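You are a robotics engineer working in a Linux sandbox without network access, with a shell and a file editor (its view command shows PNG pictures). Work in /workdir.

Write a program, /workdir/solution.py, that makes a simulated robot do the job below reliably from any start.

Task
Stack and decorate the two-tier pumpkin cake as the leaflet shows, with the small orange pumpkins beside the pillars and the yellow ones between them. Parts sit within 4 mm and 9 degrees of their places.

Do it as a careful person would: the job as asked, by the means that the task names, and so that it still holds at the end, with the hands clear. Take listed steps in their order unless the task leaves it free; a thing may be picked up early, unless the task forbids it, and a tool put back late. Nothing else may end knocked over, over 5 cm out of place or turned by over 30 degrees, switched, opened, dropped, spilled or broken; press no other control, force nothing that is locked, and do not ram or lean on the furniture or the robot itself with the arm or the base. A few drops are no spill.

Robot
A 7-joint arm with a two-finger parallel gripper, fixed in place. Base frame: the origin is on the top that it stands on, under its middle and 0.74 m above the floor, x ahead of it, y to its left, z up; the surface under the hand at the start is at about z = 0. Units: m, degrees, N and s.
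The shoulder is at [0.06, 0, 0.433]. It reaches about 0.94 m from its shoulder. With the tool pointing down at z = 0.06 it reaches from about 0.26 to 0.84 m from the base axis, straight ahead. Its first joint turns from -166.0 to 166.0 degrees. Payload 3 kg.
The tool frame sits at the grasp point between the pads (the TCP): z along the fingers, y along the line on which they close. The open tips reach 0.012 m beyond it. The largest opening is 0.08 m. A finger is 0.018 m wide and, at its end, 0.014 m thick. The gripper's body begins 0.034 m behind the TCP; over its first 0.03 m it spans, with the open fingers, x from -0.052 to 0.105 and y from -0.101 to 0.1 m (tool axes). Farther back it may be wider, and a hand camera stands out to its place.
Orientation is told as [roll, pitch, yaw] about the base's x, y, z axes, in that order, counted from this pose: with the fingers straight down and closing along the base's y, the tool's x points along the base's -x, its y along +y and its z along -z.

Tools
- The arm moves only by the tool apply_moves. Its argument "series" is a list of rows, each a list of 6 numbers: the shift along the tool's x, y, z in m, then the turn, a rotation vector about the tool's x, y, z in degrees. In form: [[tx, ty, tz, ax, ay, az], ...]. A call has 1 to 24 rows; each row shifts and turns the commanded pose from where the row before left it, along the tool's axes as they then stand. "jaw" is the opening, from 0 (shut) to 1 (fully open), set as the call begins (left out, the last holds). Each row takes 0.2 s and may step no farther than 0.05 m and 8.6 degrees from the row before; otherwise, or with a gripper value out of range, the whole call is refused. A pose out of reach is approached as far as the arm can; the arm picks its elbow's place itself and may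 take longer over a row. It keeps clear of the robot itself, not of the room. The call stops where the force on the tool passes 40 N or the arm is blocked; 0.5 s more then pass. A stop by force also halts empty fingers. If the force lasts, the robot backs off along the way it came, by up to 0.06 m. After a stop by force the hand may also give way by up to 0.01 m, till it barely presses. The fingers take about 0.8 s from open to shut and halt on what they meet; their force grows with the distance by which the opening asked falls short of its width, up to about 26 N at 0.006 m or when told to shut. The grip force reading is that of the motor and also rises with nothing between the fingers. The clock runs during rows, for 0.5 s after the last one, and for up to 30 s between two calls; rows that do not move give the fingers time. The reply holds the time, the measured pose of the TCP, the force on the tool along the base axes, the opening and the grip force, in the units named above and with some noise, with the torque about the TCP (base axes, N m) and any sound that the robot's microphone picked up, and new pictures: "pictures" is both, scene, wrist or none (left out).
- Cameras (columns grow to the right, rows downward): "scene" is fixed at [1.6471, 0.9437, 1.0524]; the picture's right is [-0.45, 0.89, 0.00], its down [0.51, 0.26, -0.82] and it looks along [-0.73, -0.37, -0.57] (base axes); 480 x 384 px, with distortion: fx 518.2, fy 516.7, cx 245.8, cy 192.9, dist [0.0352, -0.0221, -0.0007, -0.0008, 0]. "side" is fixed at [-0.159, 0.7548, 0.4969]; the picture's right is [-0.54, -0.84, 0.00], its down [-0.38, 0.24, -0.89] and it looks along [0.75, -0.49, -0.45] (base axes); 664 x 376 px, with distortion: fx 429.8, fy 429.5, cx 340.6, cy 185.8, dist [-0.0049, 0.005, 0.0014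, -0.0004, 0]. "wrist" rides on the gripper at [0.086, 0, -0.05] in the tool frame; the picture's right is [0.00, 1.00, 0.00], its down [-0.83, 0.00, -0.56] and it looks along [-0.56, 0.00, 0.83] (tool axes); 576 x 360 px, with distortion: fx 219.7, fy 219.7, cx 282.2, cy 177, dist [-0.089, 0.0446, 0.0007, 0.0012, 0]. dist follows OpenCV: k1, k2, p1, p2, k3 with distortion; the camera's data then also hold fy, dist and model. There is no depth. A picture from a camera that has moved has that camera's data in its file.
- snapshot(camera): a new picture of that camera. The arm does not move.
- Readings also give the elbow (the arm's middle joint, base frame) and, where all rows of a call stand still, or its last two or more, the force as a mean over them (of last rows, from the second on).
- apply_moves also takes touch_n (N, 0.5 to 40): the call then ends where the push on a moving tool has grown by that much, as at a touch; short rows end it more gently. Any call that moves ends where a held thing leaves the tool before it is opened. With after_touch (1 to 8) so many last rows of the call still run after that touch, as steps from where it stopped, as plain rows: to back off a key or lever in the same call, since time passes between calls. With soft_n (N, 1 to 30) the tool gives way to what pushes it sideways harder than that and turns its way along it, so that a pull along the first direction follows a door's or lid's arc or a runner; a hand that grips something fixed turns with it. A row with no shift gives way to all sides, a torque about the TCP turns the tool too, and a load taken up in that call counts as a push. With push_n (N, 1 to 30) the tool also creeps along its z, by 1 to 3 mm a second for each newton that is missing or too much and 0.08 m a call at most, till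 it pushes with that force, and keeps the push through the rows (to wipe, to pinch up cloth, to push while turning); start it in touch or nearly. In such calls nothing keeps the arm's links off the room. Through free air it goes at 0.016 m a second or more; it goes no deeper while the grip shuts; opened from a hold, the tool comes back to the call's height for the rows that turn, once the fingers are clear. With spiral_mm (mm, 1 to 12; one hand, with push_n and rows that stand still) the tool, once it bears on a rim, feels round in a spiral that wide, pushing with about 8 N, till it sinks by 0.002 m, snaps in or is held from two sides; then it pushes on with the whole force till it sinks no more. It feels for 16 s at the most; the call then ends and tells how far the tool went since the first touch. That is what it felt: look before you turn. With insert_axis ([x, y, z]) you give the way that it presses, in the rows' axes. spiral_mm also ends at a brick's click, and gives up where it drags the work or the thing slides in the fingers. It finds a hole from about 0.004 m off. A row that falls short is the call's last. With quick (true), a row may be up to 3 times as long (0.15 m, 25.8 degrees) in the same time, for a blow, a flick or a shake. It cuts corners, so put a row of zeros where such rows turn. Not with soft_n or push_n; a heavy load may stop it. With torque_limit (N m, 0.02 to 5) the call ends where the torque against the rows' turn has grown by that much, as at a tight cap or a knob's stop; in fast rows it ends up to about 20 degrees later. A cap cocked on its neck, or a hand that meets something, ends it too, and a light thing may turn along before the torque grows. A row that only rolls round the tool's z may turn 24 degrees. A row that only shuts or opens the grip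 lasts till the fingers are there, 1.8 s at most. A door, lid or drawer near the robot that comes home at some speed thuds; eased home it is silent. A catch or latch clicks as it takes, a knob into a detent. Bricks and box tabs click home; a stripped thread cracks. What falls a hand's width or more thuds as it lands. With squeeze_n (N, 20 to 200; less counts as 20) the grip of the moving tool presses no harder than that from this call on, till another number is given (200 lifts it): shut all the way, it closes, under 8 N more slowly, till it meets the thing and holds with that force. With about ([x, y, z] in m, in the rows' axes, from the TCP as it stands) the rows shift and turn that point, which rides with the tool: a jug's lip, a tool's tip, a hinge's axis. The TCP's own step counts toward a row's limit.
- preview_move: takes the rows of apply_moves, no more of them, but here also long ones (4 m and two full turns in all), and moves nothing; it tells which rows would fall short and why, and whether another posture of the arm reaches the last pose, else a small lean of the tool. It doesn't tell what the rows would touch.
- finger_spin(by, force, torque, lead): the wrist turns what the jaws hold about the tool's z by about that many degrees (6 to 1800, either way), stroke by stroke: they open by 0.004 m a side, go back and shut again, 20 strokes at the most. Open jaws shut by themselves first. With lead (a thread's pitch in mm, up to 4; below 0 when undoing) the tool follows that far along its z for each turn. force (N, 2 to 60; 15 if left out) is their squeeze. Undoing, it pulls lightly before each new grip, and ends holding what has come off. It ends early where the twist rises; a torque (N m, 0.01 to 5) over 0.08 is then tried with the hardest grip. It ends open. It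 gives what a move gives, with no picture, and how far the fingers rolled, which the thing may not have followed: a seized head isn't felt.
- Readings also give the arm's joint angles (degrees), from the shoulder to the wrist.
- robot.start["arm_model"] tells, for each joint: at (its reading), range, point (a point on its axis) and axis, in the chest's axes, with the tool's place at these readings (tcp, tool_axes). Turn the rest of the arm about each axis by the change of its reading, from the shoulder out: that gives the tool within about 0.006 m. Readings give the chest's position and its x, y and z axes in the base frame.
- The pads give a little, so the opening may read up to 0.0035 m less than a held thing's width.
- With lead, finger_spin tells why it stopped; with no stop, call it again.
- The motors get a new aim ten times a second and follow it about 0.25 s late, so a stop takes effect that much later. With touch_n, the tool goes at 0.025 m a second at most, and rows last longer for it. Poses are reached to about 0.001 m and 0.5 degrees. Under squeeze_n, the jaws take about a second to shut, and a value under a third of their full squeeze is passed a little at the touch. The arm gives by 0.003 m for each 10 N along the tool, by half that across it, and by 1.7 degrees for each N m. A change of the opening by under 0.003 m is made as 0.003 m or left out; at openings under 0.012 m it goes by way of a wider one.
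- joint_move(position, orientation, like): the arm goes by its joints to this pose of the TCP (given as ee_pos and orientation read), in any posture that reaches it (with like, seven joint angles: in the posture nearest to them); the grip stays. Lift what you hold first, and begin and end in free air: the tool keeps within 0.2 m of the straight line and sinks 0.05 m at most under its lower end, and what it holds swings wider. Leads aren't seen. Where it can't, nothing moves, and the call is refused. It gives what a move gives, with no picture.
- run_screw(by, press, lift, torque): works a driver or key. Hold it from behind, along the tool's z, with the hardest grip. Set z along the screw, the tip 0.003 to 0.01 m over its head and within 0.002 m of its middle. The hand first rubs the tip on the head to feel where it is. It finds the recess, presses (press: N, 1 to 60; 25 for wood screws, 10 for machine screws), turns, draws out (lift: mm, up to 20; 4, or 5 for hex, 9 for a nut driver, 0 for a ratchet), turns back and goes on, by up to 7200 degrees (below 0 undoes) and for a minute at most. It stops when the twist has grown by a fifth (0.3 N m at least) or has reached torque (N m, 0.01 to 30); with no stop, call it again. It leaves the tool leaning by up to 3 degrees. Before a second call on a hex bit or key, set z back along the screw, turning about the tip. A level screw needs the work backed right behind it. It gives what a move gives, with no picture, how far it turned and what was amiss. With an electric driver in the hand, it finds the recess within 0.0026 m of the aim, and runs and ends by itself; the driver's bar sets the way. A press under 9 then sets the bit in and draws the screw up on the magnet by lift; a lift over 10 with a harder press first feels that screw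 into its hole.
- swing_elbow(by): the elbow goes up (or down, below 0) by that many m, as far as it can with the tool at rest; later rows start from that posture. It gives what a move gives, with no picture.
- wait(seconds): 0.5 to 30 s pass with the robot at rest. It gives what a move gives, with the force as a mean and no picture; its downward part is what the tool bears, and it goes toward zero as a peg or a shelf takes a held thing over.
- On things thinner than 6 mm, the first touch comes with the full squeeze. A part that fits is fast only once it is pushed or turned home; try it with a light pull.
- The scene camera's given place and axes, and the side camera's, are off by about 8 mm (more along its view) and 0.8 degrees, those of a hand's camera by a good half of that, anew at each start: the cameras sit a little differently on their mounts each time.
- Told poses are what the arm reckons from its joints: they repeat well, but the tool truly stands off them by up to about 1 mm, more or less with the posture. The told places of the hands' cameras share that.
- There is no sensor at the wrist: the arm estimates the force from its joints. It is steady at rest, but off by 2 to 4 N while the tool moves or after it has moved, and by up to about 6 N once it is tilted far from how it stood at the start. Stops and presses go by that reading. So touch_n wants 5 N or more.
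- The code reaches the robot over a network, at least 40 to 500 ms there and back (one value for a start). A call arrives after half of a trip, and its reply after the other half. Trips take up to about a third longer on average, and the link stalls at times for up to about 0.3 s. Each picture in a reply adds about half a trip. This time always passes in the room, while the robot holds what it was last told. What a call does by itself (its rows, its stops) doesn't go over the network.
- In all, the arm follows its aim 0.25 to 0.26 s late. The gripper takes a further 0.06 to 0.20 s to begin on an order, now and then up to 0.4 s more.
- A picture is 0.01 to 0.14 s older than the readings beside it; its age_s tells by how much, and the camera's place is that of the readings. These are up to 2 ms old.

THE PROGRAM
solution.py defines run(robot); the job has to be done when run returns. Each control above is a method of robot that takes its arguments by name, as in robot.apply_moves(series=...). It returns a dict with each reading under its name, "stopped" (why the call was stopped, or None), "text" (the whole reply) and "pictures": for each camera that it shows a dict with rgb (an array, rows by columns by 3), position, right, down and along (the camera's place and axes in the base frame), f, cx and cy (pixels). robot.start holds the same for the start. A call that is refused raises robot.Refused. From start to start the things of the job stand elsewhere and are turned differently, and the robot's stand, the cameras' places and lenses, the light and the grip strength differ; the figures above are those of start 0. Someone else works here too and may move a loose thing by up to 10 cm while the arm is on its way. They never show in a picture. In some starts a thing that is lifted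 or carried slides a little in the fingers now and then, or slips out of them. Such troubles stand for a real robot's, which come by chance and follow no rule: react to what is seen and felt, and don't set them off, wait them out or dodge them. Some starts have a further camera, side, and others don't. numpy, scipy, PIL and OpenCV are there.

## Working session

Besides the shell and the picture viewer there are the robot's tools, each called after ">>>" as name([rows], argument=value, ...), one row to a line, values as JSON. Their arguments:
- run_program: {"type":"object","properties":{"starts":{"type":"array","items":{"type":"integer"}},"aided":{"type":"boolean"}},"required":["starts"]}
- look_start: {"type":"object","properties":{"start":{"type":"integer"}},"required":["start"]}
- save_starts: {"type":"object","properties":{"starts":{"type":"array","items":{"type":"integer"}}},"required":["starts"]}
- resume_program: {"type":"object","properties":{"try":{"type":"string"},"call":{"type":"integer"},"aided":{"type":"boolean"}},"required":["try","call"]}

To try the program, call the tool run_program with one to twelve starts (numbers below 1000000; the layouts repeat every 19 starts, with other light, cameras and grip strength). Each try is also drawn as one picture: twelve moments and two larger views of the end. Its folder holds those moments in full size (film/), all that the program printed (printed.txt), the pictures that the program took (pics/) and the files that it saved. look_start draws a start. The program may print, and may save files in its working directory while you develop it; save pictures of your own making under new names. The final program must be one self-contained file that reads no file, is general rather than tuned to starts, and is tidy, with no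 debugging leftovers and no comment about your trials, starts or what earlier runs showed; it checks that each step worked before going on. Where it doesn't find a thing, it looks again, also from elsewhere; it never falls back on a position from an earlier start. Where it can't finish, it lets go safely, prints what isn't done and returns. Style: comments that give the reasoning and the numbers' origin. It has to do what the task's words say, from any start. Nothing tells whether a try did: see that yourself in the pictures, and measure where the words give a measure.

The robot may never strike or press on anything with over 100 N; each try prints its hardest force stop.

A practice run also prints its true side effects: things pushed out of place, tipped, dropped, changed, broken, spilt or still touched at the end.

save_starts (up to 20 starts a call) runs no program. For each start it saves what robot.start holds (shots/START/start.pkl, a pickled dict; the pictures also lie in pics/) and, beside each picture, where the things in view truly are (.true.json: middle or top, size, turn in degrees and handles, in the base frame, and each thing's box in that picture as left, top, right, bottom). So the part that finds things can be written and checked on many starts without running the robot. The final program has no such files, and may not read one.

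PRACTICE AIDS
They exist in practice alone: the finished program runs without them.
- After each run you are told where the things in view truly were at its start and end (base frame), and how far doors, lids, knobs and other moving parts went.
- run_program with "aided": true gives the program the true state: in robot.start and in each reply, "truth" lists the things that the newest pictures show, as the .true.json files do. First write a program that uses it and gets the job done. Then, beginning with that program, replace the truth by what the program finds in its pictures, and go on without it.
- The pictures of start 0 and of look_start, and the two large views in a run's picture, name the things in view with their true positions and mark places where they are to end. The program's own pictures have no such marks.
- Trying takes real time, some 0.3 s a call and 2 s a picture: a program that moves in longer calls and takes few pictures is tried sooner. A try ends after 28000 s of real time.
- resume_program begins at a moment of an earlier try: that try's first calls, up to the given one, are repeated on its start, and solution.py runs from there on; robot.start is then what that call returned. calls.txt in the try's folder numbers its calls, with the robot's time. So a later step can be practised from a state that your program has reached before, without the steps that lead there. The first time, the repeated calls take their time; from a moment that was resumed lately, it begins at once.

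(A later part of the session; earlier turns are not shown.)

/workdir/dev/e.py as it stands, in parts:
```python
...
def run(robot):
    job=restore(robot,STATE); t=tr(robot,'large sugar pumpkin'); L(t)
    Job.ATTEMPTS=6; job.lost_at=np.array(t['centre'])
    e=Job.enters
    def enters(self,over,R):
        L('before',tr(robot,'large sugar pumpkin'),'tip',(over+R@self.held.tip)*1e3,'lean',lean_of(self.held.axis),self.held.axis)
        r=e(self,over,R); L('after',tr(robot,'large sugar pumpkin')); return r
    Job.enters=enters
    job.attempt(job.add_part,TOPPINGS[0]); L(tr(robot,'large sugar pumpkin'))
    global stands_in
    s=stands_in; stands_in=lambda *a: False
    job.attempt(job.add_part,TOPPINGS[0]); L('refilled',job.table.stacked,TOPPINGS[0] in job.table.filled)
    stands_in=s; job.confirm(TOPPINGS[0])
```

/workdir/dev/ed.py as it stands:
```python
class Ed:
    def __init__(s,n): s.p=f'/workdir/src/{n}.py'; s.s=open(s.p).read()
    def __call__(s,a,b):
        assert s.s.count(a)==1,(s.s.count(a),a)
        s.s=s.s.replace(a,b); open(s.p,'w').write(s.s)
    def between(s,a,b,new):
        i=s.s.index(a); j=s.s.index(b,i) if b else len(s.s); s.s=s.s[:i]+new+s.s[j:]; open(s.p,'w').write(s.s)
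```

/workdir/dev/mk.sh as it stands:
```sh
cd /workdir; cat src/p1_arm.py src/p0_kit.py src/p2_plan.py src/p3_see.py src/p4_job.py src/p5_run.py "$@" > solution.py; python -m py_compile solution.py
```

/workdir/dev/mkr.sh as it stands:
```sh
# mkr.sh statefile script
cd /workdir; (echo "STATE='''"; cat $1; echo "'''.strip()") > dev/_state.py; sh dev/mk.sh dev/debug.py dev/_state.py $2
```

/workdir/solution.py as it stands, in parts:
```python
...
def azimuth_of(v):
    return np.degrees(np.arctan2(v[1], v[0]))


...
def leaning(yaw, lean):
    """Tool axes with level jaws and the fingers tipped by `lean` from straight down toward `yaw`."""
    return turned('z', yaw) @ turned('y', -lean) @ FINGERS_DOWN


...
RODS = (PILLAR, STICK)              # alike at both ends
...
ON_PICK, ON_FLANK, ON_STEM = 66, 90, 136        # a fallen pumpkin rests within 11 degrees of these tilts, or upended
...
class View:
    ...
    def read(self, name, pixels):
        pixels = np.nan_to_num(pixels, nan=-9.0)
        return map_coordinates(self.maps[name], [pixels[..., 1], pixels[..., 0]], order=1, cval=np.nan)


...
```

>>> resume_program(try="229_start401", call=441, aided=true)

```text
start 401: the program crashed; ended at 1764 s after 424 calls; force stops 0; side effects: cake crown on the floor; picture: runs/237_start401/film.png
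truly, at the start (base frame, m): cake pillar middle [0.682, 0.393, 0.07], turned 175.0 degrees; cake pillar middle [0.747, 0.386, 0.07], turned 175.0 degrees; cake pillar middle [0.812, 0.38, 0.07], turned 175.0 degrees; small sugar pumpkin middle [0.234, 0.394, 0.036], turned -177.0 degrees; small sugar pumpkin middle [0.169, 0.39, 0.036], turned -177.0 degrees; small sugar pumpkin middle [0.173, 0.325, 0.036], turned -177.0 degrees; small sugar pumpkin middle [0.238, 0.329, 0.036], turned -177.0 degrees; small sugar pumpkin middle [0.104, 0.386, 0.036], turned -177.0 degrees; small sugar pumpkin middle [0.108, 0.322, 0.036], turned -177.0 degrees; small cake tier middle [0.733, 0.237, 0.073], turned 175.0 degrees; large sugar pumpkin middle [0.218, 0.233, 0.041], turned -177.0 degrees; cinnamon stick middle [0.134, 0.228, 0.032], turned -177.0 degrees; large cake tier middle [0.465, 0.255, 0.039], turned -180.0 degrees; tier board middle [0.736, 0.272, 0.026], turned 175.0 degrees; cake leaflet middle [0.403, -0.033, 0.133], turned 173.0 degrees; decoration board middle [0.176, 0.28, 0.017], turned -177.0 degrees
truly, at the end (base frame, m): cake pillar middle [0.504, 0.277, 0.07], turned -131.0 degrees; cake pillar middle [0.425, 0.278, 0.07], turned -93.0 degrees; small sugar pumpkin middle [0.535, 0.295, 0.08], turned 143.0 degrees; small sugar pumpkin middle [0.465, 0.335, 0.08], turned -172.0 degrees; small sugar pumpkin middle [0.395, 0.214, 0.08], turned 134.0 degrees; small sugar pumpkin middle [0.395, 0.295, 0.08], turned -150.0 degrees; small sugar pumpkin middle [0.535, 0.215, 0.08], turned 33.0 degrees; small cake tier middle [0.465, 0.255, 0.148], turned -60.0 degrees; large sugar pumpkin middle [0.174, 2.346, -0.72], turned 56.0 degrees; cinnamon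 stick middle [0.133, 0.228, 0.032], turned -177.0 degrees; tier board middle [0.736, 0.272, 0.026], turned 175.0 degrees; large cake tier middle [0.465, 0.255, 0.039], turned 180.0 degrees
TROUBLE pick_up there is no free path for the arm
TROUBLE confirm the large pumpkin does not stand in its hole
TROUBLE find_fallen no large pumpkin was found
TROUBLE find_fallen no large pumpkin was found
TROUBLE find_fallen no large pumpkin was found
TROUBLE find_fallen no large pumpkin was found
TROUBLE find_fallen no large pumpkin was found
TROUBLE find_fallen no large pumpkin was found
TROUBLE find_fallen no large pumpkin was found
TROUBLE find_fallen no large pumpkin was found
TROUBLE find_fallen no large pumpkin was found
TROUBLE find_fallen no large pumpkin was found
Traceback (most recent call last):
  File "solution.py", line 2627, in run
    job.attempt(job.add_part,TOPPINGS[0]); L(tr(robot,'large sugar pumpkin'))
    ~~~~~~~~~~~^^^^^^^^^^^^^^^^^^^^^^^^^^
  File "solution.py", line 2298, in attempt
    raise Trouble(last)
<run_path>.Trouble: no large pumpkin was found
```

```bash
cd /workdir; cut -c1-200 runs/237_start401/log.txt
```

```text
  777 c0 {'name': 'large sugar pumpkin', 'centre': [0.31, 0.099, 0.02], 'size': [0.044, 0.044, 0.054], 'yaw': 158.0, 'tilt': 84, 'foot_top_z': [-0.013, 0.054]}
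  777 c0 check_holders False 1
  804 c9 find_fallen large pumpkin (array([310.5,  99.5,  20.2]), 'err', array([-0.5, -0.5, -0.2]), 'tilt', 82, 84, 'share', np.float64(0.81))
  810 c10 TROUBLE in pick_up there is no free path for the arm pic 3
  810 c10 back_off 
  810 c10 check_holders False 1
  838 c19 find_fallen large pumpkin (array([310.4, 100.5,  18.6]), 'err', array([-0.4, -1.5,  1.4]), 'tilt', 74, 84, 'share', np.float64(0.8))
  859 c28 pick_up 0.0437 44 [25.7 -6.4 27. ]
  890 c43 locate_cake [464.2 255.    0. ] 29.9
  898 c48 come_over (array([ 0.3, -0.6, -1.6]), 11) slid [-0.2  1.4 -0.8] [0. 0. 0.]
  904 c52 before {'name': 'large sugar pumpkin', 'centre': [0.466, 0.255, 0.217], 'size': [0.044, 0.044, 0.054], 'yaw': -106.0, 'tilt': 11, 'foot_top_z': [0.184, 0.249]} tip [464.2 255.  181. ] lean 4
  920 c62 after {'name': 'large sugar pumpkin', 'centre': [0.467, 0.254, 0.201], 'size': [0.044, 0.044, 0.054], 'yaw': -106.0, 'tilt': 11, 'foot_top_z': [0.169, 0.234]}
  920 c63    STOP apply_moves stopped in row 4: the force on the tool changed by as much as was aske [0.3, 1.7, -1.2]
  928 c67 set_in [-289.2 2092. ] [-0.747, -0.692] 84
  931 c69 TROUBLE in confirm the large pumpkin does not stand in its hole pic 12
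  931 c69 back_off 
  931 c69 check_holders False 1
  970 c83 TROUBLE in find_fallen no large pumpkin was found pic 19
  970 c83 back_off 
  974 c85 overview [466.1 247.5   0. ] [413.3  67.3   0. ] [135, 144]
  977 c87 locate_cake [464.8 255.1   0. ] 29.9
 1019 c104 look_at_boards ['large pumpkin'] 1 False pics 30
 1028 c108 check_holders True 1
 1060 c121 TROUBLE in find_fallen no large pumpkin was found pic 36
 1060 c121 back_off 
 1064 c123 overview [466.6 247.6   0. ] [412.6  67.1   0. ] [134, 145]
 1067 c125 locate_cake [464.5 255.    0. ] 29.9
 1110 c142 look_at_boards ['large pumpkin'] 1 False pics 47
 1118 c146 check_holders True 1
 1149 c159 TROUBLE in find_fallen no large pumpkin was found pic 53
 1149 c159 back_off 
 1152 c161 overview [466.4 247.5   0. ] [411.3  67.3   0. ] [135, 145]
 1155 c163 locate_cake [464.7 255.2   0. ] 29.9
 1194 c179 look_at_boards ['large pumpkin'] 1 False pics 64
 1202 c183 check_holders True 1
 1233 c196 TROUBLE in find_fallen no large pumpkin was found pic 70
 1233 c196 back_off 
 1237 c198 overview [466.6 247.7   0. ] [412.8  67.2   0. ] [134, 144]
 1240 c200 locate_cake [464.8 255.    0. ] 29.9
 1285 c217 look_at_boards ['large pumpkin'] 1 False pics 81
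 1296 c221 check_holders True 1
 1327 c234 TROUBLE in find_fallen no large pumpkin was found pic 87
 1327 c234 back_off 
 1331 c236 overview [466.7 247.5   0. ] [414.4  67.    0. ] [135, 145]
 1334 c238 locate_cake [464.7 255.    0. ] 29.9
 1372 c254 look_at_boards ['large pumpkin'] 1 False pics 98
 1380 c258 check_holders True 1
 1412 c271 TROUBLE in find_fallen no large pumpkin was found pic 104
 1412 c271 back_off 
 1416 c273 overview [466.6 247.5   0. ] [412.7  67.3   0. ] [134, 145]
 1419 c275 locate_cake [464.8 255.    0. ] 29.9
 1459 c292 look_at_boards ['large pumpkin'] 1 False pics 115
 1467 c296 check_holders True 1
 1502 c309 TROUBLE in find_fallen no large pumpkin was found pic 121
 1502 c309 back_off 
 1505 c311 overview [466.7 247.5   0. ] [413.   67.4   0. ] [135, 145]
 1508 c313 locate_cake [464.9 255.2   0. ] 29.9
 1548 c329 look_at_boards ['large pumpkin'] 1 False pics 132
 1556 c333 check_holders True 1
 1588 c346 TROUBLE in find_fallen no large pumpkin was found pic 138
 1588 c346 back_off 
 1592 c348 overview [466.1 246.4   0. ] [412.2  67.6   0. ] [134, 143]
 1595 c350 locate_cake [464.9 255.    0. ] 29.9
 1636 c367 look_at_boards ['large pumpkin'] 1 False pics 149
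 1644 c371 check_holders True 1
 1678 c384 TROUBLE in find_fallen no large pumpkin was found pic 155
 1678 c384 back_off 
 1682 c386 overview [466.8 247.5   0. ] [414.6  67.    0. ] [135, 145]
 1685 c388 locate_cake [464.6 254.9   0. ] 29.9
 1724 c404 look_at_boards ['large pumpkin'] 1 False pics 166
 1733 c408 check_holders True 1
 1764 c421 TROUBLE in find_fallen no large pumpkin was found pic 172
```

```bash
cd /workdir/dev; cat > f5.py <<'E'
from ed import Ed
e=Ed('p4_job')
e("""STEEPEST = 44               # beyond this lean the camera looks nearly level, and can't tell how far out a pumpkin is
""","""STEEPEST = 32               # beyond this lean the camera looks nearly level, and can't tell how a pumpkin tilts
""")
e("""        again = leaning(azimuth_of(R @ grip.axis), -18 if kind in RODS else -30 if resting == ON_PICK else -36)
""","""        turn, pitch = (0, -18) if kind in RODS else (180, 18) if resting == ON_PICK else (0, -36)
        again = leaning(azimuth_of(R @ grip.axis) + turn, pitch)
""")
E
python f5.py; sed -i 's/^    job.lost_at=np.array/    Job.ATTEMPTS=6; job.lost_at=np.array/' e.py; cd ..; sh dev/mkr.sh runs/229_start401/state_lost.txt dev/e.py; tail -14 solution.py | cut -c1-150
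```

```text
QUIET=False
def run(robot):
    job=restore(robot,STATE); t=tr(robot,'large sugar pumpkin'); L(t)
    Job.ATTEMPTS=6; job.lost_at=np.array(t['centre'])
    e=Job.enters
    def enters(self,over,R):
        L('before',tr(robot,'large sugar pumpkin'),'tip',(over+R@self.held.tip)*1e3,'lean',lean_of(self.held.axis),self.held.axis)
        r=e(self,over,R); L('after',tr(robot,'large sugar pumpkin')); return r
    Job.enters=enters
    job.attempt(job.add_part,TOPPINGS[0]); L(tr(robot,'large sugar pumpkin'))
    global stands_in
    s=stands_in; stands_in=lambda *a: False
    job.attempt(job.add_part,TOPPINGS[0]); L('refilled',job.table.stacked,TOPPINGS[0] in job.table.filled)
    stands_in=s; job.confirm(TOPPINGS[0])
```

>>> resume_program(try="229_start401", call=441, aided=true)

```text
start 401: the program crashed; ended at 1431 s after 299 calls; force stops 0; side effects: none; picture: runs/238_start401/film.png
truly, at the start (base frame, m): cake pillar middle [0.682, 0.393, 0.07], turned 175.0 degrees; cake pillar middle [0.747, 0.386, 0.07], turned 175.0 degrees; cake pillar middle [0.812, 0.38, 0.07], turned 175.0 degrees; small sugar pumpkin middle [0.234, 0.394, 0.036], turned -177.0 degrees; small sugar pumpkin middle [0.169, 0.39, 0.036], turned -177.0 degrees; small sugar pumpkin middle [0.173, 0.325, 0.036], turned -177.0 degrees; small sugar pumpkin middle [0.238, 0.329, 0.036], turned -177.0 degrees; small sugar pumpkin middle [0.104, 0.386, 0.036], turned -177.0 degrees; small sugar pumpkin middle [0.108, 0.322, 0.036], turned -177.0 degrees; small cake tier middle [0.733, 0.237, 0.073], turned 175.0 degrees; large sugar pumpkin middle [0.218, 0.233, 0.041], turned -177.0 degrees; cinnamon stick middle [0.134, 0.228, 0.032], turned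 -177.0 degrees; large cake tier middle [0.465, 0.255, 0.039], turned -180.0 degrees; tier board middle [0.736, 0.272, 0.026], turned 175.0 degrees; cake leaflet middle [0.403, -0.033, 0.133], turned 173.0 degrees; decoration board middle [0.176, 0.28, 0.017], turned -177.0 degrees
truly, at the end (base frame, m): cake pillar middle [0.504, 0.277, 0.07], turned -131.0 degrees; cake pillar middle [0.426, 0.278, 0.07], turned -93.0 degrees; small sugar pumpkin middle [0.535, 0.295, 0.08], turned 143.0 degrees; small sugar pumpkin middle [0.465, 0.335, 0.08], turned -172.0 degrees; small sugar pumpkin middle [0.395, 0.214, 0.08], turned 134.0 degrees; small sugar pumpkin middle [0.395, 0.295, 0.08], turned -147.0 degrees; small sugar pumpkin middle [0.535, 0.215, 0.08], turned 33.0 degrees; small cake tier middle [0.465, 0.255, 0.148], turned -60.0 degrees; large sugar pumpkin middle [0.692, 0.348, 0.032], turned 38.0 degrees; cinnamon stick middle [0.133, 0.228, 0.032], turned -177.0 degrees; tier board middle [0.736, 0.272, 0.026], turned 175.0 degrees; large cake tier middle [0.465, 0.255, 0.039], turned 180.0 degrees
TROUBLE pick_up the large pumpkin could not be taken the right way round
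TROUBLE confirm the large pumpkin does not stand in its hole
TROUBLE pick_up the large pumpkin could not be taken the right way round
TROUBLE confirm the large pumpkin does not stand in its hole
TROUBLE pick_up the large pumpkin could not be taken the right way round
TROUBLE confirm the large pumpkin does not stand in its hole
TROUBLE pick_up the large pumpkin could not be taken the right way round
Traceback (most recent call last):
  File "solution.py", line 2631, in run
    job.attempt(job.add_part,TOPPINGS[0]); L('refilled',job.table.stacked,TOPPINGS[0] in job.table.filled)
    ~~~~~~~~~~~^^^^^^^^^^^^^^^^^^^^^^^^^^
  File "solution.py", line 2299, in attempt
    raise Trouble(last)
<run_path>.Trouble: the large pumpkin could not be taken the right way round
```

```bash
cd /workdir; cut -c1-200 $(ls -d runs/*_start401 | tail -1)/log.txt; sh dev/mk.sh; awk 'length>120' solution.py
```

```text
  777 c0 {'name': 'large sugar pumpkin', 'centre': [0.31, 0.099, 0.02], 'size': [0.044, 0.044, 0.054], 'yaw': 158.0, 'tilt': 84, 'foot_top_z': [-0.013, 0.054]}
  777 c0 check_holders False 1
  804 c9 find_fallen large pumpkin (array([310.7,  98.1,  22.5]), 'err', array([-0.7,  0.9, -2.5]), 'tilt', 94, 84, 'share', np.float64(0.81))
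  868 c36 put_back 
  868 c36 TROUBLE in pick_up the large pumpkin could not be taken the right way round pic 3
  868 c36 back_off 
  868 c36 check_holders False 1
  888 c44 find_fallen large pumpkin (array([686.6, 143.2,  28.8]), 'err', array([-0.6, -0.2, -0.8]), 'tilt', 53, 54, 'share', np.float64(0.91))
  910 c53 pick_up 0.043 -47 [-28.7   0.2  25.1]
  933 c62 come_over (array([-1.3,  0.3,  1.6]), 1) slid [ 1.3 -1.3 -0.4] [0. 0. 0.]
  938 c66 before {'name': 'large sugar pumpkin', 'centre': [0.465, 0.256, 0.214], 'size': [0.044, 0.044, 0.054], 'yaw': -96.0, 'tilt': 1, 'foot_top_z': [0.187, 0.241]} tip [464.  254.9 181. ] lean -47
  954 c76 after {'name': 'large sugar pumpkin', 'centre': [0.465, 0.256, 0.198], 'size': [0.044, 0.044, 0.054], 'yaw': -96.0, 'tilt': 1, 'foot_top_z': [0.17, 0.225]}
  964 c81 set_in [-0.1  1.1] [0.161, 0.215] 0
  964 c81 {'name': 'large sugar pumpkin', 'centre': [0.465, 0.256, 0.188], 'size': [0.044, 0.044, 0.054], 'yaw': -96.0, 'tilt': 0, 'foot_top_z': [0.161, 0.215]}
  978 c87 TROUBLE in confirm the large pumpkin does not stand in its hole pic 12
  978 c87 back_off 
  978 c87 check_holders False 1
  997 c95 find_fallen large pumpkin (array([464.9, 257.2, 208.5]), 'err', array([  0.1,  -1.2, -20.5]), 'tilt', 172, 0, 'share', np.float64(1.0))
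 1052 c119 put_back 
 1052 c119 TROUBLE in pick_up the large pumpkin could not be taken the right way round pic 16
 1052 c119 back_off 
 1052 c119 check_holders False 1
 1074 c127 find_fallen large pumpkin (array([686.3, 344.6,  33.6]), 'err', array([-0.3,  0.4, -1.6]), 'tilt', 83, 84, 'share', np.float64(0.85))
 1097 c136 pick_up 0.0427 -59 [-32.1   0.9  19.2]
 1117 c144 come_over (array([-1.7, -0.3,  1.7]), 2) slid [ 1.7 -1.5 -0.2] [0. 0. 0.]
 1121 c146 before {'name': 'large sugar pumpkin', 'centre': [0.464, 0.255, 0.214], 'size': [0.044, 0.044, 0.054], 'yaw': -52.0, 'tilt': 2, 'foot_top_z': [0.186, 0.242]} tip [464.2 255.  181. ] lean -5
 1137 c156 after {'name': 'large sugar pumpkin', 'centre': [0.464, 0.255, 0.198], 'size': [0.044, 0.044, 0.054], 'yaw': -52.0, 'tilt': 2, 'foot_top_z': [0.17, 0.226]}
 1145 c161 set_in [-1.1  0.1] [0.161, 0.215] 0
 1159 c167 TROUBLE in confirm the large pumpkin does not stand in its hole pic 25
 1159 c167 back_off 
 1159 c167 check_holders False 1
 1178 c175 find_fallen large pumpkin (array([465.3, 255. , 208.1]), 'err', array([ -1.3,  -0. , -20.1]), 'tilt', 176, 0, 'share', np.float64(1.0))
 1243 c205 put_back 
 1243 c205 TROUBLE in pick_up the large pumpkin could not be taken the right way round pic 29
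 1243 c205 back_off 
 1243 c205 check_holders False 1
 1262 c213 find_fallen large pumpkin (array([663.8, 363.8,  33.2]), 'err', array([ 0.2,  0.2, -1.2]), 'tilt', 84, 84, 'share', np.float64(0.88))
 1284 c222 pick_up 0.0432 -60 [-32.6   6.4  18.4]
 1305 c230 come_over (array([-1.7, -0.4,  0.6]), 5) slid [-5.6 -0.1  1.3] [0. 0. 0.]
 1311 c234 before {'name': 'large sugar pumpkin', 'centre': [0.465, 0.256, 0.215], 'size': [0.044, 0.044, 0.054], 'yaw': 13.0, 'tilt': 5, 'foot_top_z': [0.186, 0.244]} tip [464.1 255.1 181. ] lean -60
 1329 c245 after {'name': 'large sugar pumpkin', 'centre': [0.464, 0.256, 0.198], 'size': [0.044, 0.044, 0.054], 'yaw': 13.0, 'tilt': 5, 'foot_top_z': [0.17, 0.227]}
 1338 c250 set_in [-0.1  0.1] [0.161, 0.215] 0
 1352 c257 TROUBLE in confirm the large pumpkin does not stand in its hole pic 38
 1352 c257 back_off 
 1352 c257 check_holders False 1
 1371 c265 find_fallen large pumpkin (array([465.3, 256.2, 208.5]), 'err', array([ -0.3,  -1.2, -20.5]), 'tilt', 174, 0, 'share', np.float64(1.0))
 1431 c291 put_back 
 1431 c291 TROUBLE in pick_up the large pumpkin could not be taken the right way round pic 42
```

```bash
cd /workdir; sh dev/mk.sh; tail -3 solution.py; grep -c "pickle\|truth" solution.py; python -c "import ast;ast.parse(open('solution.py').read())"; cp -r src dev/src_2211
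```

```text
def run(robot):
    Job(robot).run()
0
```

>>> run_program(starts=[412,413,414,415,416,417,418,419,420,421,422,423])

```text
start 412: the program ran to its end; ended at 787 s after 494 calls; force stops 0; side effects: none; picture: runs/239_start412/film.png
truly, at the start (base frame, m): cake pillar middle [0.664, 0.392, 0.07], turned 176.0 degrees; cake pillar middle [0.728, 0.387, 0.07], turned 176.0 degrees; cake pillar middle [0.793, 0.382, 0.07], turned 176.0 degrees; small sugar pumpkin middle [0.259, 0.391, 0.036], turned 175.0 degrees; small sugar pumpkin middle [0.194, 0.396, 0.036], turned 175.0 degrees; small sugar pumpkin middle [0.189, 0.331, 0.036], turned 175.0 degrees; small sugar pumpkin middle [0.253, 0.326, 0.036], turned 175.0 degrees; small sugar pumpkin middle [0.129, 0.402, 0.036], turned 175.0 degrees; small sugar pumpkin middle [0.124, 0.337, 0.036], turned 175.0 degrees; small cake tier middle [0.717, 0.237, 0.073], turned 176.0 degrees; large sugar pumpkin middle [0.221, 0.233, 0.041], turned 175.0 degrees; cinnamon stick middle [0.136, 0.24, 0.032], turned 175.0 degrees; large cake tier middle [0.465, 0.255, 0.039], turned -180.0 degrees; cake leaflet middle [0.473, -0.028, 0.133], turned 180.0 degrees; decoration board middle [0.185, 0.287, 0.017], turned 175.0 degrees
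truly, at the end (base frame, m): cake pillar middle [0.504, 0.278, 0.07], turned -92.0 degrees; cake pillar middle [0.427, 0.278, 0.07], turned -128.0 degrees; cake pillar middle [0.466, 0.21, 0.07], turned -112.0 degrees; small sugar pumpkin middle [0.535, 0.295, 0.08], turned 106.0 degrees; small sugar pumpkin middle [0.465, 0.336, 0.08], turned -175.0 degrees; small sugar pumpkin middle [0.465, 0.174, 0.08], turned -22.0 degrees; small sugar pumpkin middle [0.395, 0.214, 0.08], turned 146.0 degrees; small sugar pumpkin middle [0.394, 0.295, 0.08], turned -112.0 degrees; small sugar pumpkin middle [0.535, 0.215, 0.08], turned 160.0 degrees; small cake tier middle [0.465, 0.255, 0.148], turned -60.0 degrees; large sugar pumpkin middle [0.464, 0.255, 0.188], turned 95.0 degrees; cinnamon stick middle [0.465, 0.255, 0.221], turned -160.0 degrees; large cake tier middle [0.465, 0.255, 0.039], turned 180.0 degrees; cake leaflet middle [0.473, -0.028, 0.133], turned 180.0 degrees; tier board middle [0.719, 0.272, 0.026], turned 176.0 degrees; decoration board middle [0.185, 0.287, 0.017], turned 175.0 degrees

start 413: the program ran to its end; ended at 683 s after 510 calls; force stops 0; side effects: none; picture: runs/239_start413/film.png
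truly, at the start (base frame, m): cake pillar middle [0.699, 0.346, 0.07], turned -156.0 degrees; cake pillar middle [0.758, 0.373, 0.07], turned -156.0 degrees; cake pillar middle [0.817, 0.4, 0.07], turned -156.0 degrees; small sugar pumpkin middle [0.231, 0.382, 0.036], turned -179.0 degrees; small sugar pumpkin middle [0.166, 0.38, 0.036], turned -179.0 degrees; small sugar pumpkin middle [0.167, 0.315, 0.036], turned -179.0 degrees; small sugar pumpkin middle [0.232, 0.317, 0.036], turned -179.0 degrees; small sugar pumpkin middle [0.101, 0.379, 0.036], turned -179.0 degrees; small sugar pumpkin middle [0.102, 0.314, 0.036], turned -179.0 degrees; small cake tier middle [0.82, 0.237, 0.073], turned -156.0 degrees; large sugar pumpkin middle [0.208, 0.221, 0.041], turned -179.0 degrees; cinnamon stick middle [0.123, 0.22, 0.032], turned -179.0 degrees; cake leaflet middle [0.456, -0.033, 0.133], turned 177.0 degrees; large cake tier middle [0.465, 0.255, 0.039], turned -180.0 degrees
truly, at the end (base frame, m): cake pillar middle [0.504, 0.278, 0.07], turned -148.0 degrees; cake pillar middle [0.427, 0.278, 0.07], turned -110.0 degrees; cake pillar middle [0.466, 0.21, 0.07], turned -112.0 degrees; small sugar pumpkin middle [0.535, 0.296, 0.08], turned 142.0 degrees; small sugar pumpkin middle [0.465, 0.336, 0.08], turned -177.0 degrees; small sugar pumpkin middle [0.465, 0.174, 0.08], turned -14.0 degrees; small sugar pumpkin middle [0.395, 0.215, 0.08], turned 150.0 degrees; small sugar pumpkin middle [0.395, 0.295, 0.08], turned -139.0 degrees; small sugar pumpkin middle [0.535, 0.215, 0.08], turned 46.0 degrees; small cake tier middle [0.464, 0.255, 0.148], turned -60.0 degrees; large sugar pumpkin middle [0.465, 0.256, 0.188], turned -165.0 degrees; cinnamon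 stick middle [0.464, 0.256, 0.221], turned -166.0 degrees; large cake tier middle [0.465, 0.255, 0.039], turned 180.0 degrees; cake leaflet middle [0.456, -0.033, 0.133], turned 177.0 degrees; decoration board middle [0.167, 0.27, 0.017], turned -179.0 degrees; tier board middle [0.806, 0.269, 0.026], turned -156.0 degrees

start 414: the program ran to its end; ended at 775 s after 501 calls; force stops 0; side effects: none; picture: runs/239_start414/film.png
truly, at the start (base frame, m): cake pillar middle [0.698, 0.315, 0.07], turned -166.0 degrees; cake pillar middle [0.762, 0.331, 0.07], turned -166.0 degrees; cake pillar middle [0.825, 0.347, 0.07], turned -166.0 degrees; small sugar pumpkin middle [0.254, 0.372, 0.036], turned -178.0 degrees; small sugar pumpkin middle [0.189, 0.37, 0.036], turned -178.0 degrees; small sugar pumpkin middle [0.191, 0.305, 0.036], turned -178.0 degrees; small sugar pumpkin middle [0.256, 0.307, 0.036], turned -178.0 degrees; small sugar pumpkin middle [0.124, 0.368, 0.036], turned -178.0 degrees; small sugar pumpkin middle [0.126, 0.303, 0.036], turned -178.0 degrees; small cake tier middle [0.798, 0.186, 0.073], turned -166.0 degrees; large sugar pumpkin middle [0.234, 0.212, 0.041], turned -178.0 degrees; cinnamon stick middle [0.149, 0.209, 0.032], turned -178.0 degrees; cake leaflet middle [0.435, -0.077, 0.133], turned 178.0 degrees; large cake tier middle [0.465, 0.205, 0.039], turned -180.0 degrees
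truly, at the end (base frame, m): cake pillar middle [0.426, 0.228, 0.07], turned -34.0 degrees; cake pillar middle [0.465, 0.16, 0.07], turned -113.0 degrees; cake pillar middle [0.504, 0.227, 0.07], turned -88.0 degrees; small sugar pumpkin middle [0.395, 0.245, 0.08], turned -148.0 degrees; small sugar pumpkin middle [0.395, 0.165, 0.08], turned 137.0 degrees; small sugar pumpkin middle [0.535, 0.246, 0.08], turned -174.0 degrees; small sugar pumpkin middle [0.534, 0.165, 0.08], turned 123.0 degrees; small sugar pumpkin middle [0.465, 0.124, 0.08], turned 32.0 degrees; small sugar pumpkin middle [0.465, 0.286, 0.08], turned 136.0 degrees; small cake tier middle [0.464, 0.205, 0.148], turned -61.0 degrees; large sugar pumpkin middle [0.464, 0.205, 0.188], turned 113.0 degrees; cinnamon stick middle [0.464, 0.205, 0.221], turned -149.0 degrees; large cake tier middle [0.465, 0.205, 0.039], turned 180.0 degrees; cake leaflet middle [0.435, -0.077, 0.133], turned 178.0 degrees; decoration board middle [0.193, 0.26, 0.017], turned -178.0 degrees; tier board middle [0.79, 0.22, 0.026], turned -166.0 degrees

start 415: the program ran to its end; ended at 679 s after 493 calls; force stops 0; side effects: none; picture: runs/239_start415/film.png
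truly, at the start (base frame, m): cake pillar middle [0.676, 0.384, 0.07], turned -175.0 degrees; cake pillar middle [0.741, 0.389, 0.07], turned -175.0 degrees; cake pillar middle [0.806, 0.394, 0.07], turned -175.0 degrees; small sugar pumpkin middle [0.264, 0.368, 0.036], turned -177.0 degrees; small sugar pumpkin middle [0.199, 0.364, 0.036], turned -177.0 degrees; small sugar pumpkin middle [0.203, 0.299, 0.036], turned -177.0 degrees; small sugar pumpkin middle [0.268, 0.303, 0.036], turned -177.0 degrees; small sugar pumpkin middle [0.135, 0.361, 0.036], turned -177.0 degrees; small sugar pumpkin middle [0.138, 0.296, 0.036], turned -177.0 degrees; small cake tier middle [0.753, 0.24, 0.073], turned -175.0 degrees; large sugar pumpkin middle [0.247, 0.207, 0.041], turned -177.0 degrees; cinnamon stick middle [0.162, 0.202, 0.032], turned -177.0 degrees; decoration board middle [0.205, 0.255, 0.017], turned -177.0 degrees; large cake tier middle [0.465, 0.255, 0.039], turned -180.0 degrees
truly, at the end (base frame, m): cake pillar middle [0.504, 0.277, 0.07], turned -111.0 degrees; cake pillar middle [0.425, 0.278, 0.07], turned -110.0 degrees; cake pillar middle [0.465, 0.21, 0.07], turned -84.0 degrees; small sugar pumpkin middle [0.535, 0.295, 0.08], turned 143.0 degrees; small sugar pumpkin middle [0.464, 0.336, 0.08], turned -167.0 degrees; small sugar pumpkin middle [0.465, 0.174, 0.08], turned 78.0 degrees; small sugar pumpkin middle [0.395, 0.214, 0.08], turned -178.0 degrees; small sugar pumpkin middle [0.395, 0.295, 0.08], turned -117.0 degrees; small sugar pumpkin middle [0.535, 0.215, 0.08], turned 152.0 degrees; small cake tier middle [0.464, 0.256, 0.148], turned -60.0 degrees; large sugar pumpkin middle [0.465, 0.256, 0.188], turned 118.0 degrees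; cinnamon stick middle [0.464, 0.256, 0.221], turned 131.0 degrees; large cake tier middle [0.465, 0.255, 0.039], turned -180.0 degrees; cake leaflet middle [0.437, -0.025, 0.133], turned 178.0 degrees; tier board middle [0.75, 0.274, 0.026], turned -175.0 degrees; decoration board middle [0.205, 0.255, 0.017], turned -177.0 degrees

start 416: the program ran to its end; ended at 656 s after 496 calls; force stops 0; side effects: none; picture: runs/239_start416/film.png
truly, at the start (base frame, m): cake pillar middle [0.708, 0.326, 0.07], turned -165.0 degrees; cake pillar middle [0.771, 0.343, 0.07], turned -165.0 degrees; cake pillar middle [0.833, 0.36, 0.07], turned -165.0 degrees; small sugar pumpkin middle [0.266, 0.336, 0.036], turned 179.0 degrees; small sugar pumpkin middle [0.201, 0.338, 0.036], turned 179.0 degrees; small sugar pumpkin middle [0.2, 0.273, 0.036], turned 179.0 degrees; small sugar pumpkin middle [0.265, 0.271, 0.036], turned 179.0 degrees; small sugar pumpkin middle [0.136, 0.339, 0.036], turned 179.0 degrees; small sugar pumpkin middle [0.135, 0.274, 0.036], turned 179.0 degrees; small cake tier middle [0.81, 0.198, 0.073], turned -165.0 degrees; large sugar pumpkin middle [0.238, 0.177, 0.041], turned 179.0 degrees; cinnamon stick middle [0.153, 0.179, 0.032], turned 179.0 degrees; large cake tier middle [0.465, 0.205, 0.039], turned -180.0 degrees; cake leaflet middle [0.417, -0.075, 0.133], turned -175.0 degrees; decoration board middle [0.199, 0.228, 0.017], turned 179.0 degrees
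truly, at the end (base frame, m): cake pillar middle [0.465, 0.16, 0.07], turned -70.0 degrees; cake pillar middle [0.504, 0.228, 0.07], turned -112.0 degrees; cake pillar middle [0.426, 0.227, 0.07], turned -119.0 degrees; small sugar pumpkin middle [0.465, 0.124, 0.08], turned 43.0 degrees; small sugar pumpkin middle [0.536, 0.165, 0.08], turned 59.0 degrees; small sugar pumpkin middle [0.394, 0.245, 0.08], turned -96.0 degrees; small sugar pumpkin middle [0.465, 0.285, 0.08], turned -122.0 degrees; small sugar pumpkin middle [0.535, 0.245, 0.08], turned 109.0 degrees; small sugar pumpkin middle [0.395, 0.164, 0.08], turned 178.0 degrees; small cake tier middle [0.465, 0.205, 0.148], turned -59.0 degrees; large sugar pumpkin middle [0.465, 0.206, 0.188], turned 149.0 degrees; cinnamon stick middle [0.465, 0.206, 0.221], turned 136.0 degrees; large cake tier middle [0.465, 0.205, 0.039], turned -180.0 degrees; cake leaflet middle [0.417, -0.075, 0.133], turned -175.0 degrees; decoration board middle [0.199, 0.228, 0.017], turned 179.0 degrees; tier board middle [0.801, 0.232, 0.026], turned -165.0 degrees

start 417: the program ran to its end; ended at 723 s after 498 calls; force stops 0; side effects: none; picture: runs/239_start417/film.png
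truly, at the start (base frame, m): cake pillar middle [0.692, 0.386, 0.07], turned -179.0 degrees; cake pillar middle [0.757, 0.387, 0.07], turned -179.0 degrees; cake pillar middle [0.822, 0.388, 0.07], turned -179.0 degrees; small sugar pumpkin middle [0.262, 0.393, 0.036], turned 175.0 degrees; small sugar pumpkin middle [0.197, 0.399, 0.036], turned 175.0 degrees; small sugar pumpkin middle [0.191, 0.334, 0.036], turned 175.0 degrees; small sugar pumpkin middle [0.256, 0.328, 0.036], turned 175.0 degrees; small sugar pumpkin middle [0.132, 0.405, 0.036], turned 175.0 degrees; small sugar pumpkin middle [0.126, 0.34, 0.036], turned 175.0 degrees; small cake tier middle [0.759, 0.237, 0.073], turned -179.0 degrees; large sugar pumpkin middle [0.222, 0.236, 0.041], turned 175.0 degrees; cinnamon stick middle [0.137, 0.244, 0.032], turned 175.0 degrees; decoration board middle [0.187, 0.289, 0.017], turned 175.0 degrees; large cake tier middle [0.465, 0.255, 0.039], turned -180.0 degrees
truly, at the end (base frame, m): cake pillar middle [0.504, 0.277, 0.07], turned -123.0 degrees; cake pillar middle [0.426, 0.278, 0.07], turned -137.0 degrees; cake pillar middle [0.465, 0.21, 0.07], turned -134.0 degrees; small sugar pumpkin middle [0.535, 0.296, 0.08], turned 105.0 degrees; small sugar pumpkin middle [0.464, 0.336, 0.08], turned -174.0 degrees; small sugar pumpkin middle [0.465, 0.173, 0.08], turned -5.0 degrees; small sugar pumpkin middle [0.395, 0.214, 0.08], turned 144.0 degrees; small sugar pumpkin middle [0.395, 0.296, 0.08], turned -109.0 degrees; small sugar pumpkin middle [0.535, 0.215, 0.08], turned 161.0 degrees; small cake tier middle [0.464, 0.256, 0.148], turned -60.0 degrees; large sugar pumpkin middle [0.465, 0.256, 0.188], turned 95.0 degrees; cinnamon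 stick middle [0.465, 0.256, 0.221], turned 123.0 degrees; large cake tier middle [0.465, 0.255, 0.039], turned -180.0 degrees; cake leaflet middle [0.488, -0.028, 0.133], turned 179.0 degrees; tier board middle [0.758, 0.272, 0.026], turned -179.0 degrees; decoration board middle [0.187, 0.289, 0.017], turned 175.0 degrees

start 418: the program ran to its end; ended at 878 s after 623 calls; force stops 0; side effects: none; picture: runs/239_start418/film.png
truly, at the start (base frame, m): cake pillar middle [0.684, 0.355, 0.07], turned -177.0 degrees; cake pillar middle [0.749, 0.358, 0.07], turned -177.0 degrees; cake pillar middle [0.814, 0.362, 0.07], turned -177.0 degrees; small sugar pumpkin middle [0.262, 0.37, 0.036], turned -178.0 degrees; small sugar pumpkin middle [0.198, 0.368, 0.036], turned -178.0 degrees; small sugar pumpkin middle [0.2, 0.303, 0.036], turned -178.0 degrees; small sugar pumpkin middle [0.265, 0.305, 0.036], turned -178.0 degrees; small sugar pumpkin middle [0.133, 0.365, 0.036], turned -178.0 degrees; small sugar pumpkin middle [0.135, 0.3, 0.036], turned -178.0 degrees; small cake tier middle [0.757, 0.209, 0.073], turned -177.0 degrees; large sugar pumpkin middle [0.244, 0.21, 0.041], turned -178.0 degrees; cinnamon stick middle [0.159, 0.206, 0.032], turned -178.0 degrees; decoration board middle [0.202, 0.258, 0.017], turned -178.0 degrees; large cake tier middle [0.465, 0.255, 0.039], turned -180.0 degrees
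truly, at the end (base frame, m): cake pillar middle [0.465, 0.21, 0.07], turned -102.0 degrees; cake pillar middle [0.504, 0.278, 0.07], turned -130.0 degrees; cake pillar middle [0.426, 0.278, 0.07], turned -72.0 degrees; small sugar pumpkin middle [0.465, 0.174, 0.08], turned 35.0 degrees; small sugar pumpkin middle [0.535, 0.215, 0.08], turned 92.0 degrees; small sugar pumpkin middle [0.395, 0.295, 0.08], turned 167.0 degrees; small sugar pumpkin middle [0.465, 0.336, 0.08], turned -146.0 degrees; small sugar pumpkin middle [0.535, 0.295, 0.08], turned 143.0 degrees; small sugar pumpkin middle [0.395, 0.215, 0.08], turned 104.0 degrees; small cake tier middle [0.465, 0.256, 0.148], turned -60.0 degrees; large sugar pumpkin middle [0.466, 0.256, 0.188], turned 118.0 degrees; cinnamon stick middle [0.466, 0.255, 0.221], turned 131.0 degrees; large cake tier middle [0.465, 0.255, 0.039], turned -180.0 degrees; cake leaflet middle [0.465, -0.025, 0.133], turned 180.0 degrees; tier board middle [0.755, 0.243, 0.026], turned -177.0 degrees; decoration board middle [0.202, 0.254, 0.017], turned -177.0 degrees

start 419: the program ran to its end; ended at 666 s after 497 calls; force stops 0; side effects: none; picture: runs/239_start419/film.png
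truly, at the start (base frame, m): cake pillar middle [0.724, -0.263, 0.07], turned 140.0 degrees; cake pillar middle [0.773, -0.305, 0.07], turned 140.0 degrees; cake pillar middle [0.823, -0.348, 0.07], turned 140.0 degrees; small sugar pumpkin middle [0.424, 0.072, 0.036], turned 138.0 degrees; small sugar pumpkin middle [0.376, 0.116, 0.036], turned 138.0 degrees; small sugar pumpkin middle [0.332, 0.068, 0.036], turned 138.0 degrees; small sugar pumpkin middle [0.38, 0.024, 0.036], turned 138.0 degrees; small sugar pumpkin middle [0.328, 0.16, 0.036], turned 138.0 degrees; small sugar pumpkin middle [0.284, 0.112, 0.036], turned 138.0 degrees; small cake tier middle [0.676, -0.42, 0.073], turned 140.0 degrees; large sugar pumpkin middle [0.297, -0.029, 0.041], turned 138.0 degrees; cinnamon stick middle [0.235, 0.028, 0.032], turned 138.0 degrees; large cake tier middle [0.474, -0.184, 0.039], turned 135.0 degrees; decoration board middle [0.302, 0.035, 0.017], turned 138.0 degrees; cake leaflet middle [0.275, -0.379, 0.133], turned 134.0 degrees
truly, at the end (base frame, m): cake pillar middle [0.442, -0.216, 0.07], turned -115.0 degrees; cake pillar middle [0.517, -0.196, 0.07], turned -168.0 degrees; cake pillar middle [0.462, -0.14, 0.07], turned -120.0 degrees; small sugar pumpkin middle [0.416, -0.241, 0.08], turned -18.0 degrees; small sugar pumpkin middle [0.494, -0.262, 0.08], turned 78.0 degrees; small sugar pumpkin middle [0.453, -0.106, 0.08], turned 138.0 degrees; small sugar pumpkin middle [0.531, -0.127, 0.08], turned 122.0 degrees; small sugar pumpkin middle [0.552, -0.205, 0.08], turned 72.0 degrees; small sugar pumpkin middle [0.396, -0.163, 0.08], turned 93.0 degrees; small cake tier middle [0.474, -0.183, 0.148], turned -105.0 degrees; large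 sugar pumpkin middle [0.473, -0.183, 0.188], turned 123.0 degrees; cinnamon stick middle [0.473, -0.183, 0.221], turned 164.0 degrees; large cake tier middle [0.474, -0.184, 0.039], turned 135.0 degrees; cake leaflet middle [0.275, -0.379, 0.133], turned 134.0 degrees; decoration board middle [0.302, 0.035, 0.017], turned 138.0 degrees; tier board middle [0.699, -0.393, 0.026], turned 140.0 degrees

start 420: the program ran to its end; ended at 812 s after 495 calls; force stops 0; side effects: none; picture: runs/239_start420/film.png
truly, at the start (base frame, m): cake pillar middle [0.682, 0.393, 0.07], turned 175.0 degrees; cake pillar middle [0.747, 0.386, 0.07], turned 175.0 degrees; cake pillar middle [0.812, 0.38, 0.07], turned 175.0 degrees; small sugar pumpkin middle [0.234, 0.394, 0.036], turned -177.0 degrees; small sugar pumpkin middle [0.169, 0.39, 0.036], turned -177.0 degrees; small sugar pumpkin middle [0.173, 0.325, 0.036], turned -177.0 degrees; small sugar pumpkin middle [0.238, 0.329, 0.036], turned -177.0 degrees; small sugar pumpkin middle [0.104, 0.386, 0.036], turned -177.0 degrees; small sugar pumpkin middle [0.108, 0.322, 0.036], turned -177.0 degrees; small cake tier middle [0.733, 0.237, 0.073], turned 175.0 degrees; large sugar pumpkin middle [0.218, 0.233, 0.041], turned -177.0 degrees; cinnamon stick middle [0.134, 0.228, 0.032], turned -177.0 degrees; large cake tier middle [0.465, 0.255, 0.039], turned 180.0 degrees; decoration board middle [0.176, 0.28, 0.017], turned -177.0 degrees
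truly, at the end (base frame, m): cake pillar middle [0.426, 0.277, 0.07], turned -83.0 degrees; cake pillar middle [0.466, 0.21, 0.07], turned -124.0 degrees; cake pillar middle [0.504, 0.278, 0.07], turned -106.0 degrees; small sugar pumpkin middle [0.395, 0.295, 0.08], turned -146.0 degrees; small sugar pumpkin middle [0.395, 0.214, 0.08], turned 138.0 degrees; small sugar pumpkin middle [0.535, 0.296, 0.08], turned 149.0 degrees; small sugar pumpkin middle [0.535, 0.214, 0.08], turned 124.0 degrees; small sugar pumpkin middle [0.465, 0.173, 0.08], turned 34.0 degrees; small sugar pumpkin middle [0.465, 0.335, 0.08], turned 143.0 degrees; small cake tier middle [0.464, 0.254, 0.148], turned -60.0 degrees; large sugar pumpkin middle [0.464, 0.254, 0.188], turned 103.0 degrees; cinnamon stick middle [0.464, 0.254, 0.221], turned -176.0 degrees; large cake tier middle [0.465, 0.255, 0.039], turned 180.0 degrees; cake leaflet middle [0.403, -0.033, 0.133], turned 173.0 degrees; tier board middle [0.736, 0.272, 0.026], turned 175.0 degrees; decoration board middle [0.176, 0.28, 0.017], turned -177.0 degrees

start 421: the program ran to its end; ended at 723 s after 504 calls; force stops 0; side effects: none; picture: runs/239_start421/film.png
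truly, at the start (base frame, m): cake pillar middle [0.659, 0.374, 0.07], turned -175.0 degrees; cake pillar middle [0.724, 0.38, 0.07], turned -175.0 degrees; cake pillar middle [0.789, 0.385, 0.07], turned -175.0 degrees; small sugar pumpkin middle [0.244, 0.382, 0.036], turned -170.0 degrees; small sugar pumpkin middle [0.18, 0.371, 0.036], turned -170.0 degrees; small sugar pumpkin middle [0.191, 0.307, 0.036], turned -170.0 degrees; small sugar pumpkin middle [0.255, 0.318, 0.036], turned -170.0 degrees; small sugar pumpkin middle [0.116, 0.36, 0.036], turned -170.0 degrees; small sugar pumpkin middle [0.127, 0.296, 0.036], turned -170.0 degrees; small cake tier middle [0.736, 0.23, 0.073], turned -175.0 degrees; large sugar pumpkin middle [0.247, 0.22, 0.041], turned -170.0 degrees; cinnamon stick middle [0.164, 0.206, 0.032], turned -170.0 degrees; large cake tier middle [0.465, 0.255, 0.039], turned 180.0 degrees; decoration board middle [0.199, 0.263, 0.017], turned -170.0 degrees; tier board middle [0.733, 0.265, 0.026], turned -175.0 degrees
truly, at the end (base frame, m): cake pillar middle [0.465, 0.21, 0.07], turned -146.0 degrees; cake pillar middle [0.426, 0.278, 0.07], turned -74.0 degrees; cake pillar middle [0.504, 0.277, 0.07], turned -116.0 degrees; small sugar pumpkin middle [0.395, 0.295, 0.08], turned -154.0 degrees; small sugar pumpkin middle [0.394, 0.214, 0.08], turned 146.0 degrees; small sugar pumpkin middle [0.536, 0.295, 0.08], turned 156.0 degrees; small sugar pumpkin middle [0.535, 0.214, 0.08], turned 130.0 degrees; small sugar pumpkin middle [0.465, 0.174, 0.08], turned 25.0 degrees; small sugar pumpkin middle [0.465, 0.336, 0.08], turned -140.0 degrees; small cake tier middle [0.464, 0.256, 0.148], turned -60.0 degrees; large sugar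 pumpkin middle [0.464, 0.255, 0.188], turned 126.0 degrees; cinnamon stick middle [0.464, 0.255, 0.221], turned 144.0 degrees; large cake tier middle [0.465, 0.255, 0.039], turned -180.0 degrees; cake leaflet middle [0.487, -0.025, 0.133], turned -176.0 degrees; tier board middle [0.733, 0.265, 0.026], turned -175.0 degrees; decoration board middle [0.199, 0.263, 0.017], turned -170.0 degrees

start 422: the program ran to its end; ended at 668 s after 500 calls; force stops 0; side effects: none; picture: runs/239_start422/film.png
truly, at the start (base frame, m): cake pillar middle [0.699, 0.398, 0.07], turned 180.0 degrees; cake pillar middle [0.764, 0.398, 0.07], turned 180.0 degrees; cake pillar middle [0.829, 0.397, 0.07], turned 180.0 degrees; small sugar pumpkin middle [0.262, 0.381, 0.036], turned 177.0 degrees; small sugar pumpkin middle [0.197, 0.384, 0.036], turned 177.0 degrees; small sugar pumpkin middle [0.194, 0.319, 0.036], turned 177.0 degrees; small sugar pumpkin middle [0.259, 0.316, 0.036], turned 177.0 degrees; small sugar pumpkin middle [0.132, 0.387, 0.036], turned 177.0 degrees; small sugar pumpkin middle [0.129, 0.322, 0.036], turned 177.0 degrees; small cake tier middle [0.763, 0.248, 0.073], turned 180.0 degrees; large sugar pumpkin middle [0.23, 0.223, 0.041], turned 177.0 degrees; cinnamon stick middle [0.145, 0.227, 0.032], turned 177.0 degrees; large cake tier middle [0.465, 0.255, 0.039], turned -180.0 degrees; cake leaflet middle [0.504, -0.032, 0.133], turned 176.0 degrees; tier board middle [0.763, 0.283, 0.026], turned 180.0 degrees
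truly, at the end (base frame, m): cake pillar middle [0.426, 0.278, 0.07], turned -134.0 degrees; cake pillar middle [0.465, 0.21, 0.07], turned -100.0 degrees; cake pillar middle [0.504, 0.278, 0.07], turned -120.0 degrees; small sugar pumpkin middle [0.395, 0.295, 0.08], turned 178.0 degrees; small sugar pumpkin middle [0.395, 0.215, 0.08], turned 146.0 degrees; small sugar pumpkin middle [0.535, 0.295, 0.08], turned 143.0 degrees; small sugar pumpkin middle [0.535, 0.215, 0.08], turned 133.0 degrees; small sugar pumpkin middle [0.465, 0.174, 0.08], turned 28.0 degrees; small sugar pumpkin middle [0.465, 0.336, 0.08], turned 142.0 degrees; small cake tier middle [0.464, 0.256, 0.148], turned -60.0 degrees; large sugar pumpkin middle [0.464, 0.256, 0.188], turned 98.0 degrees; cinnamon stick middle [0.464, 0.256, 0.221], turned -176.0 degrees; large cake tier middle [0.465, 0.255, 0.039], turned -180.0 degrees; cake leaflet middle [0.504, -0.032, 0.133], turned 176.0 degrees; decoration board middle [0.192, 0.274, 0.017], turned 177.0 degrees; tier board middle [0.763, 0.283, 0.026], turned 180.0 degrees

start 423: the program ran to its end; ended at 933 s after 499 calls; force stops 0; side effects: none; picture: runs/239_start423/film.png
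truly, at the start (base frame, m): cake pillar middle [0.706, 0.359, 0.07], turned -179.0 degrees; cake pillar middle [0.771, 0.36, 0.07], turned -179.0 degrees; cake pillar middle [0.836, 0.362, 0.07], turned -179.0 degrees; small sugar pumpkin middle [0.221, 0.42, 0.036], turned -168.0 degrees; small sugar pumpkin middle [0.157, 0.407, 0.036], turned -168.0 degrees; small sugar pumpkin middle [0.17, 0.343, 0.036], turned -168.0 degrees; small sugar pumpkin middle [0.234, 0.356, 0.036], turned -168.0 degrees; small sugar pumpkin middle [0.093, 0.394, 0.036], turned -168.0 degrees; small sugar pumpkin middle [0.106, 0.33, 0.036], turned -168.0 degrees; small cake tier middle [0.775, 0.211, 0.073], turned -179.0 degrees; large sugar pumpkin middle [0.228, 0.258, 0.041], turned -168.0 degrees; cinnamon stick middle [0.145, 0.241, 0.032], turned -168.0 degrees; large cake tier middle [0.465, 0.255, 0.039], turned -180.0 degrees; cake leaflet middle [0.494, -0.033, 0.133], turned 177.0 degrees; decoration board middle [0.179, 0.299, 0.017], turned -168.0 degrees
truly, at the end (base frame, m): cake pillar middle [0.504, 0.278, 0.07], turned -123.0 degrees; cake pillar middle [0.426, 0.277, 0.07], turned -74.0 degrees; cake pillar middle [0.465, 0.21, 0.07], turned -124.0 degrees; small sugar pumpkin middle [0.534, 0.295, 0.08], turned 106.0 degrees; small sugar pumpkin middle [0.394, 0.214, 0.08], turned 148.0 degrees; small sugar pumpkin middle [0.465, 0.174, 0.08], turned -18.0 degrees; small sugar pumpkin middle [0.465, 0.336, 0.08], turned -159.0 degrees; small sugar pumpkin middle [0.395, 0.296, 0.08], turned -153.0 degrees; small sugar pumpkin middle [0.535, 0.214, 0.08], turned 176.0 degrees; small cake tier middle [0.464, 0.256, 0.148], turned -60.0 degrees; large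 sugar pumpkin middle [0.463, 0.256, 0.188], turned 161.0 degrees; cinnamon stick middle [0.463, 0.256, 0.221], turned -138.0 degrees; large cake tier middle [0.465, 0.255, 0.039], turned 180.0 degrees; cake leaflet middle [0.494, -0.033, 0.133], turned 177.0 degrees; decoration board middle [0.179, 0.299, 0.017], turned -168.0 degrees; tier board middle [0.774, 0.246, 0.026], turned -179.0 degrees
```

```bash
cd /workdir; cat runs/239_start4*/printed.txt | head; ls runs/239_start418 runs/239_start418/film; for s in $(seq 412 423); do echo -n "$s: "; grep -ci "left the tool\|thud" runs/239_start$s/calls.txt; done; head -5 runs/239_start418/calls.txt; python - <<'E'
import cv2,glob,numpy as np
ims=[]
for s in range(412,424):
    f=sorted(glob.glob(f'/workdir/runs/239_start{s}/pics/*wrist.png'))[-1]
    im=cv2.resize(cv2.imread(f),(432,270)); cv2.putText(im,str(s),(4,18),0,0.6,(0,0,255),2); ims.append(im)
cv2.imwrite('/tmp/a.png',np.vstack([np.hstack(ims[i:i+4]) for i in (0,4,8)]))
E
cmp solution.py runs/239_start418/solution.py && echo same
```

```text
runs/239_start418:
calls.txt
film
film.png
pics
printed.txt
solution.py

runs/239_start418/film:
00_0s.png
01_42s.png
02_77s.png
03_110s.png
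04_157s.png
05_216s.png
06_299s.png
07_411s.png
08_564s.png
09_663s.png
10_775s.png
11_878s.png
412: 0
413: 0
414: 0
415: 0
416: 0
417: 0
418: 0
419: 0
420: 0
421: 0
422: 0
423: 0
1 4.0 s joint_move
2 4.7 s apply_moves
3 8.7 s joint_move
4 9.5 s apply_moves
5 14.6 s joint_move
same
```

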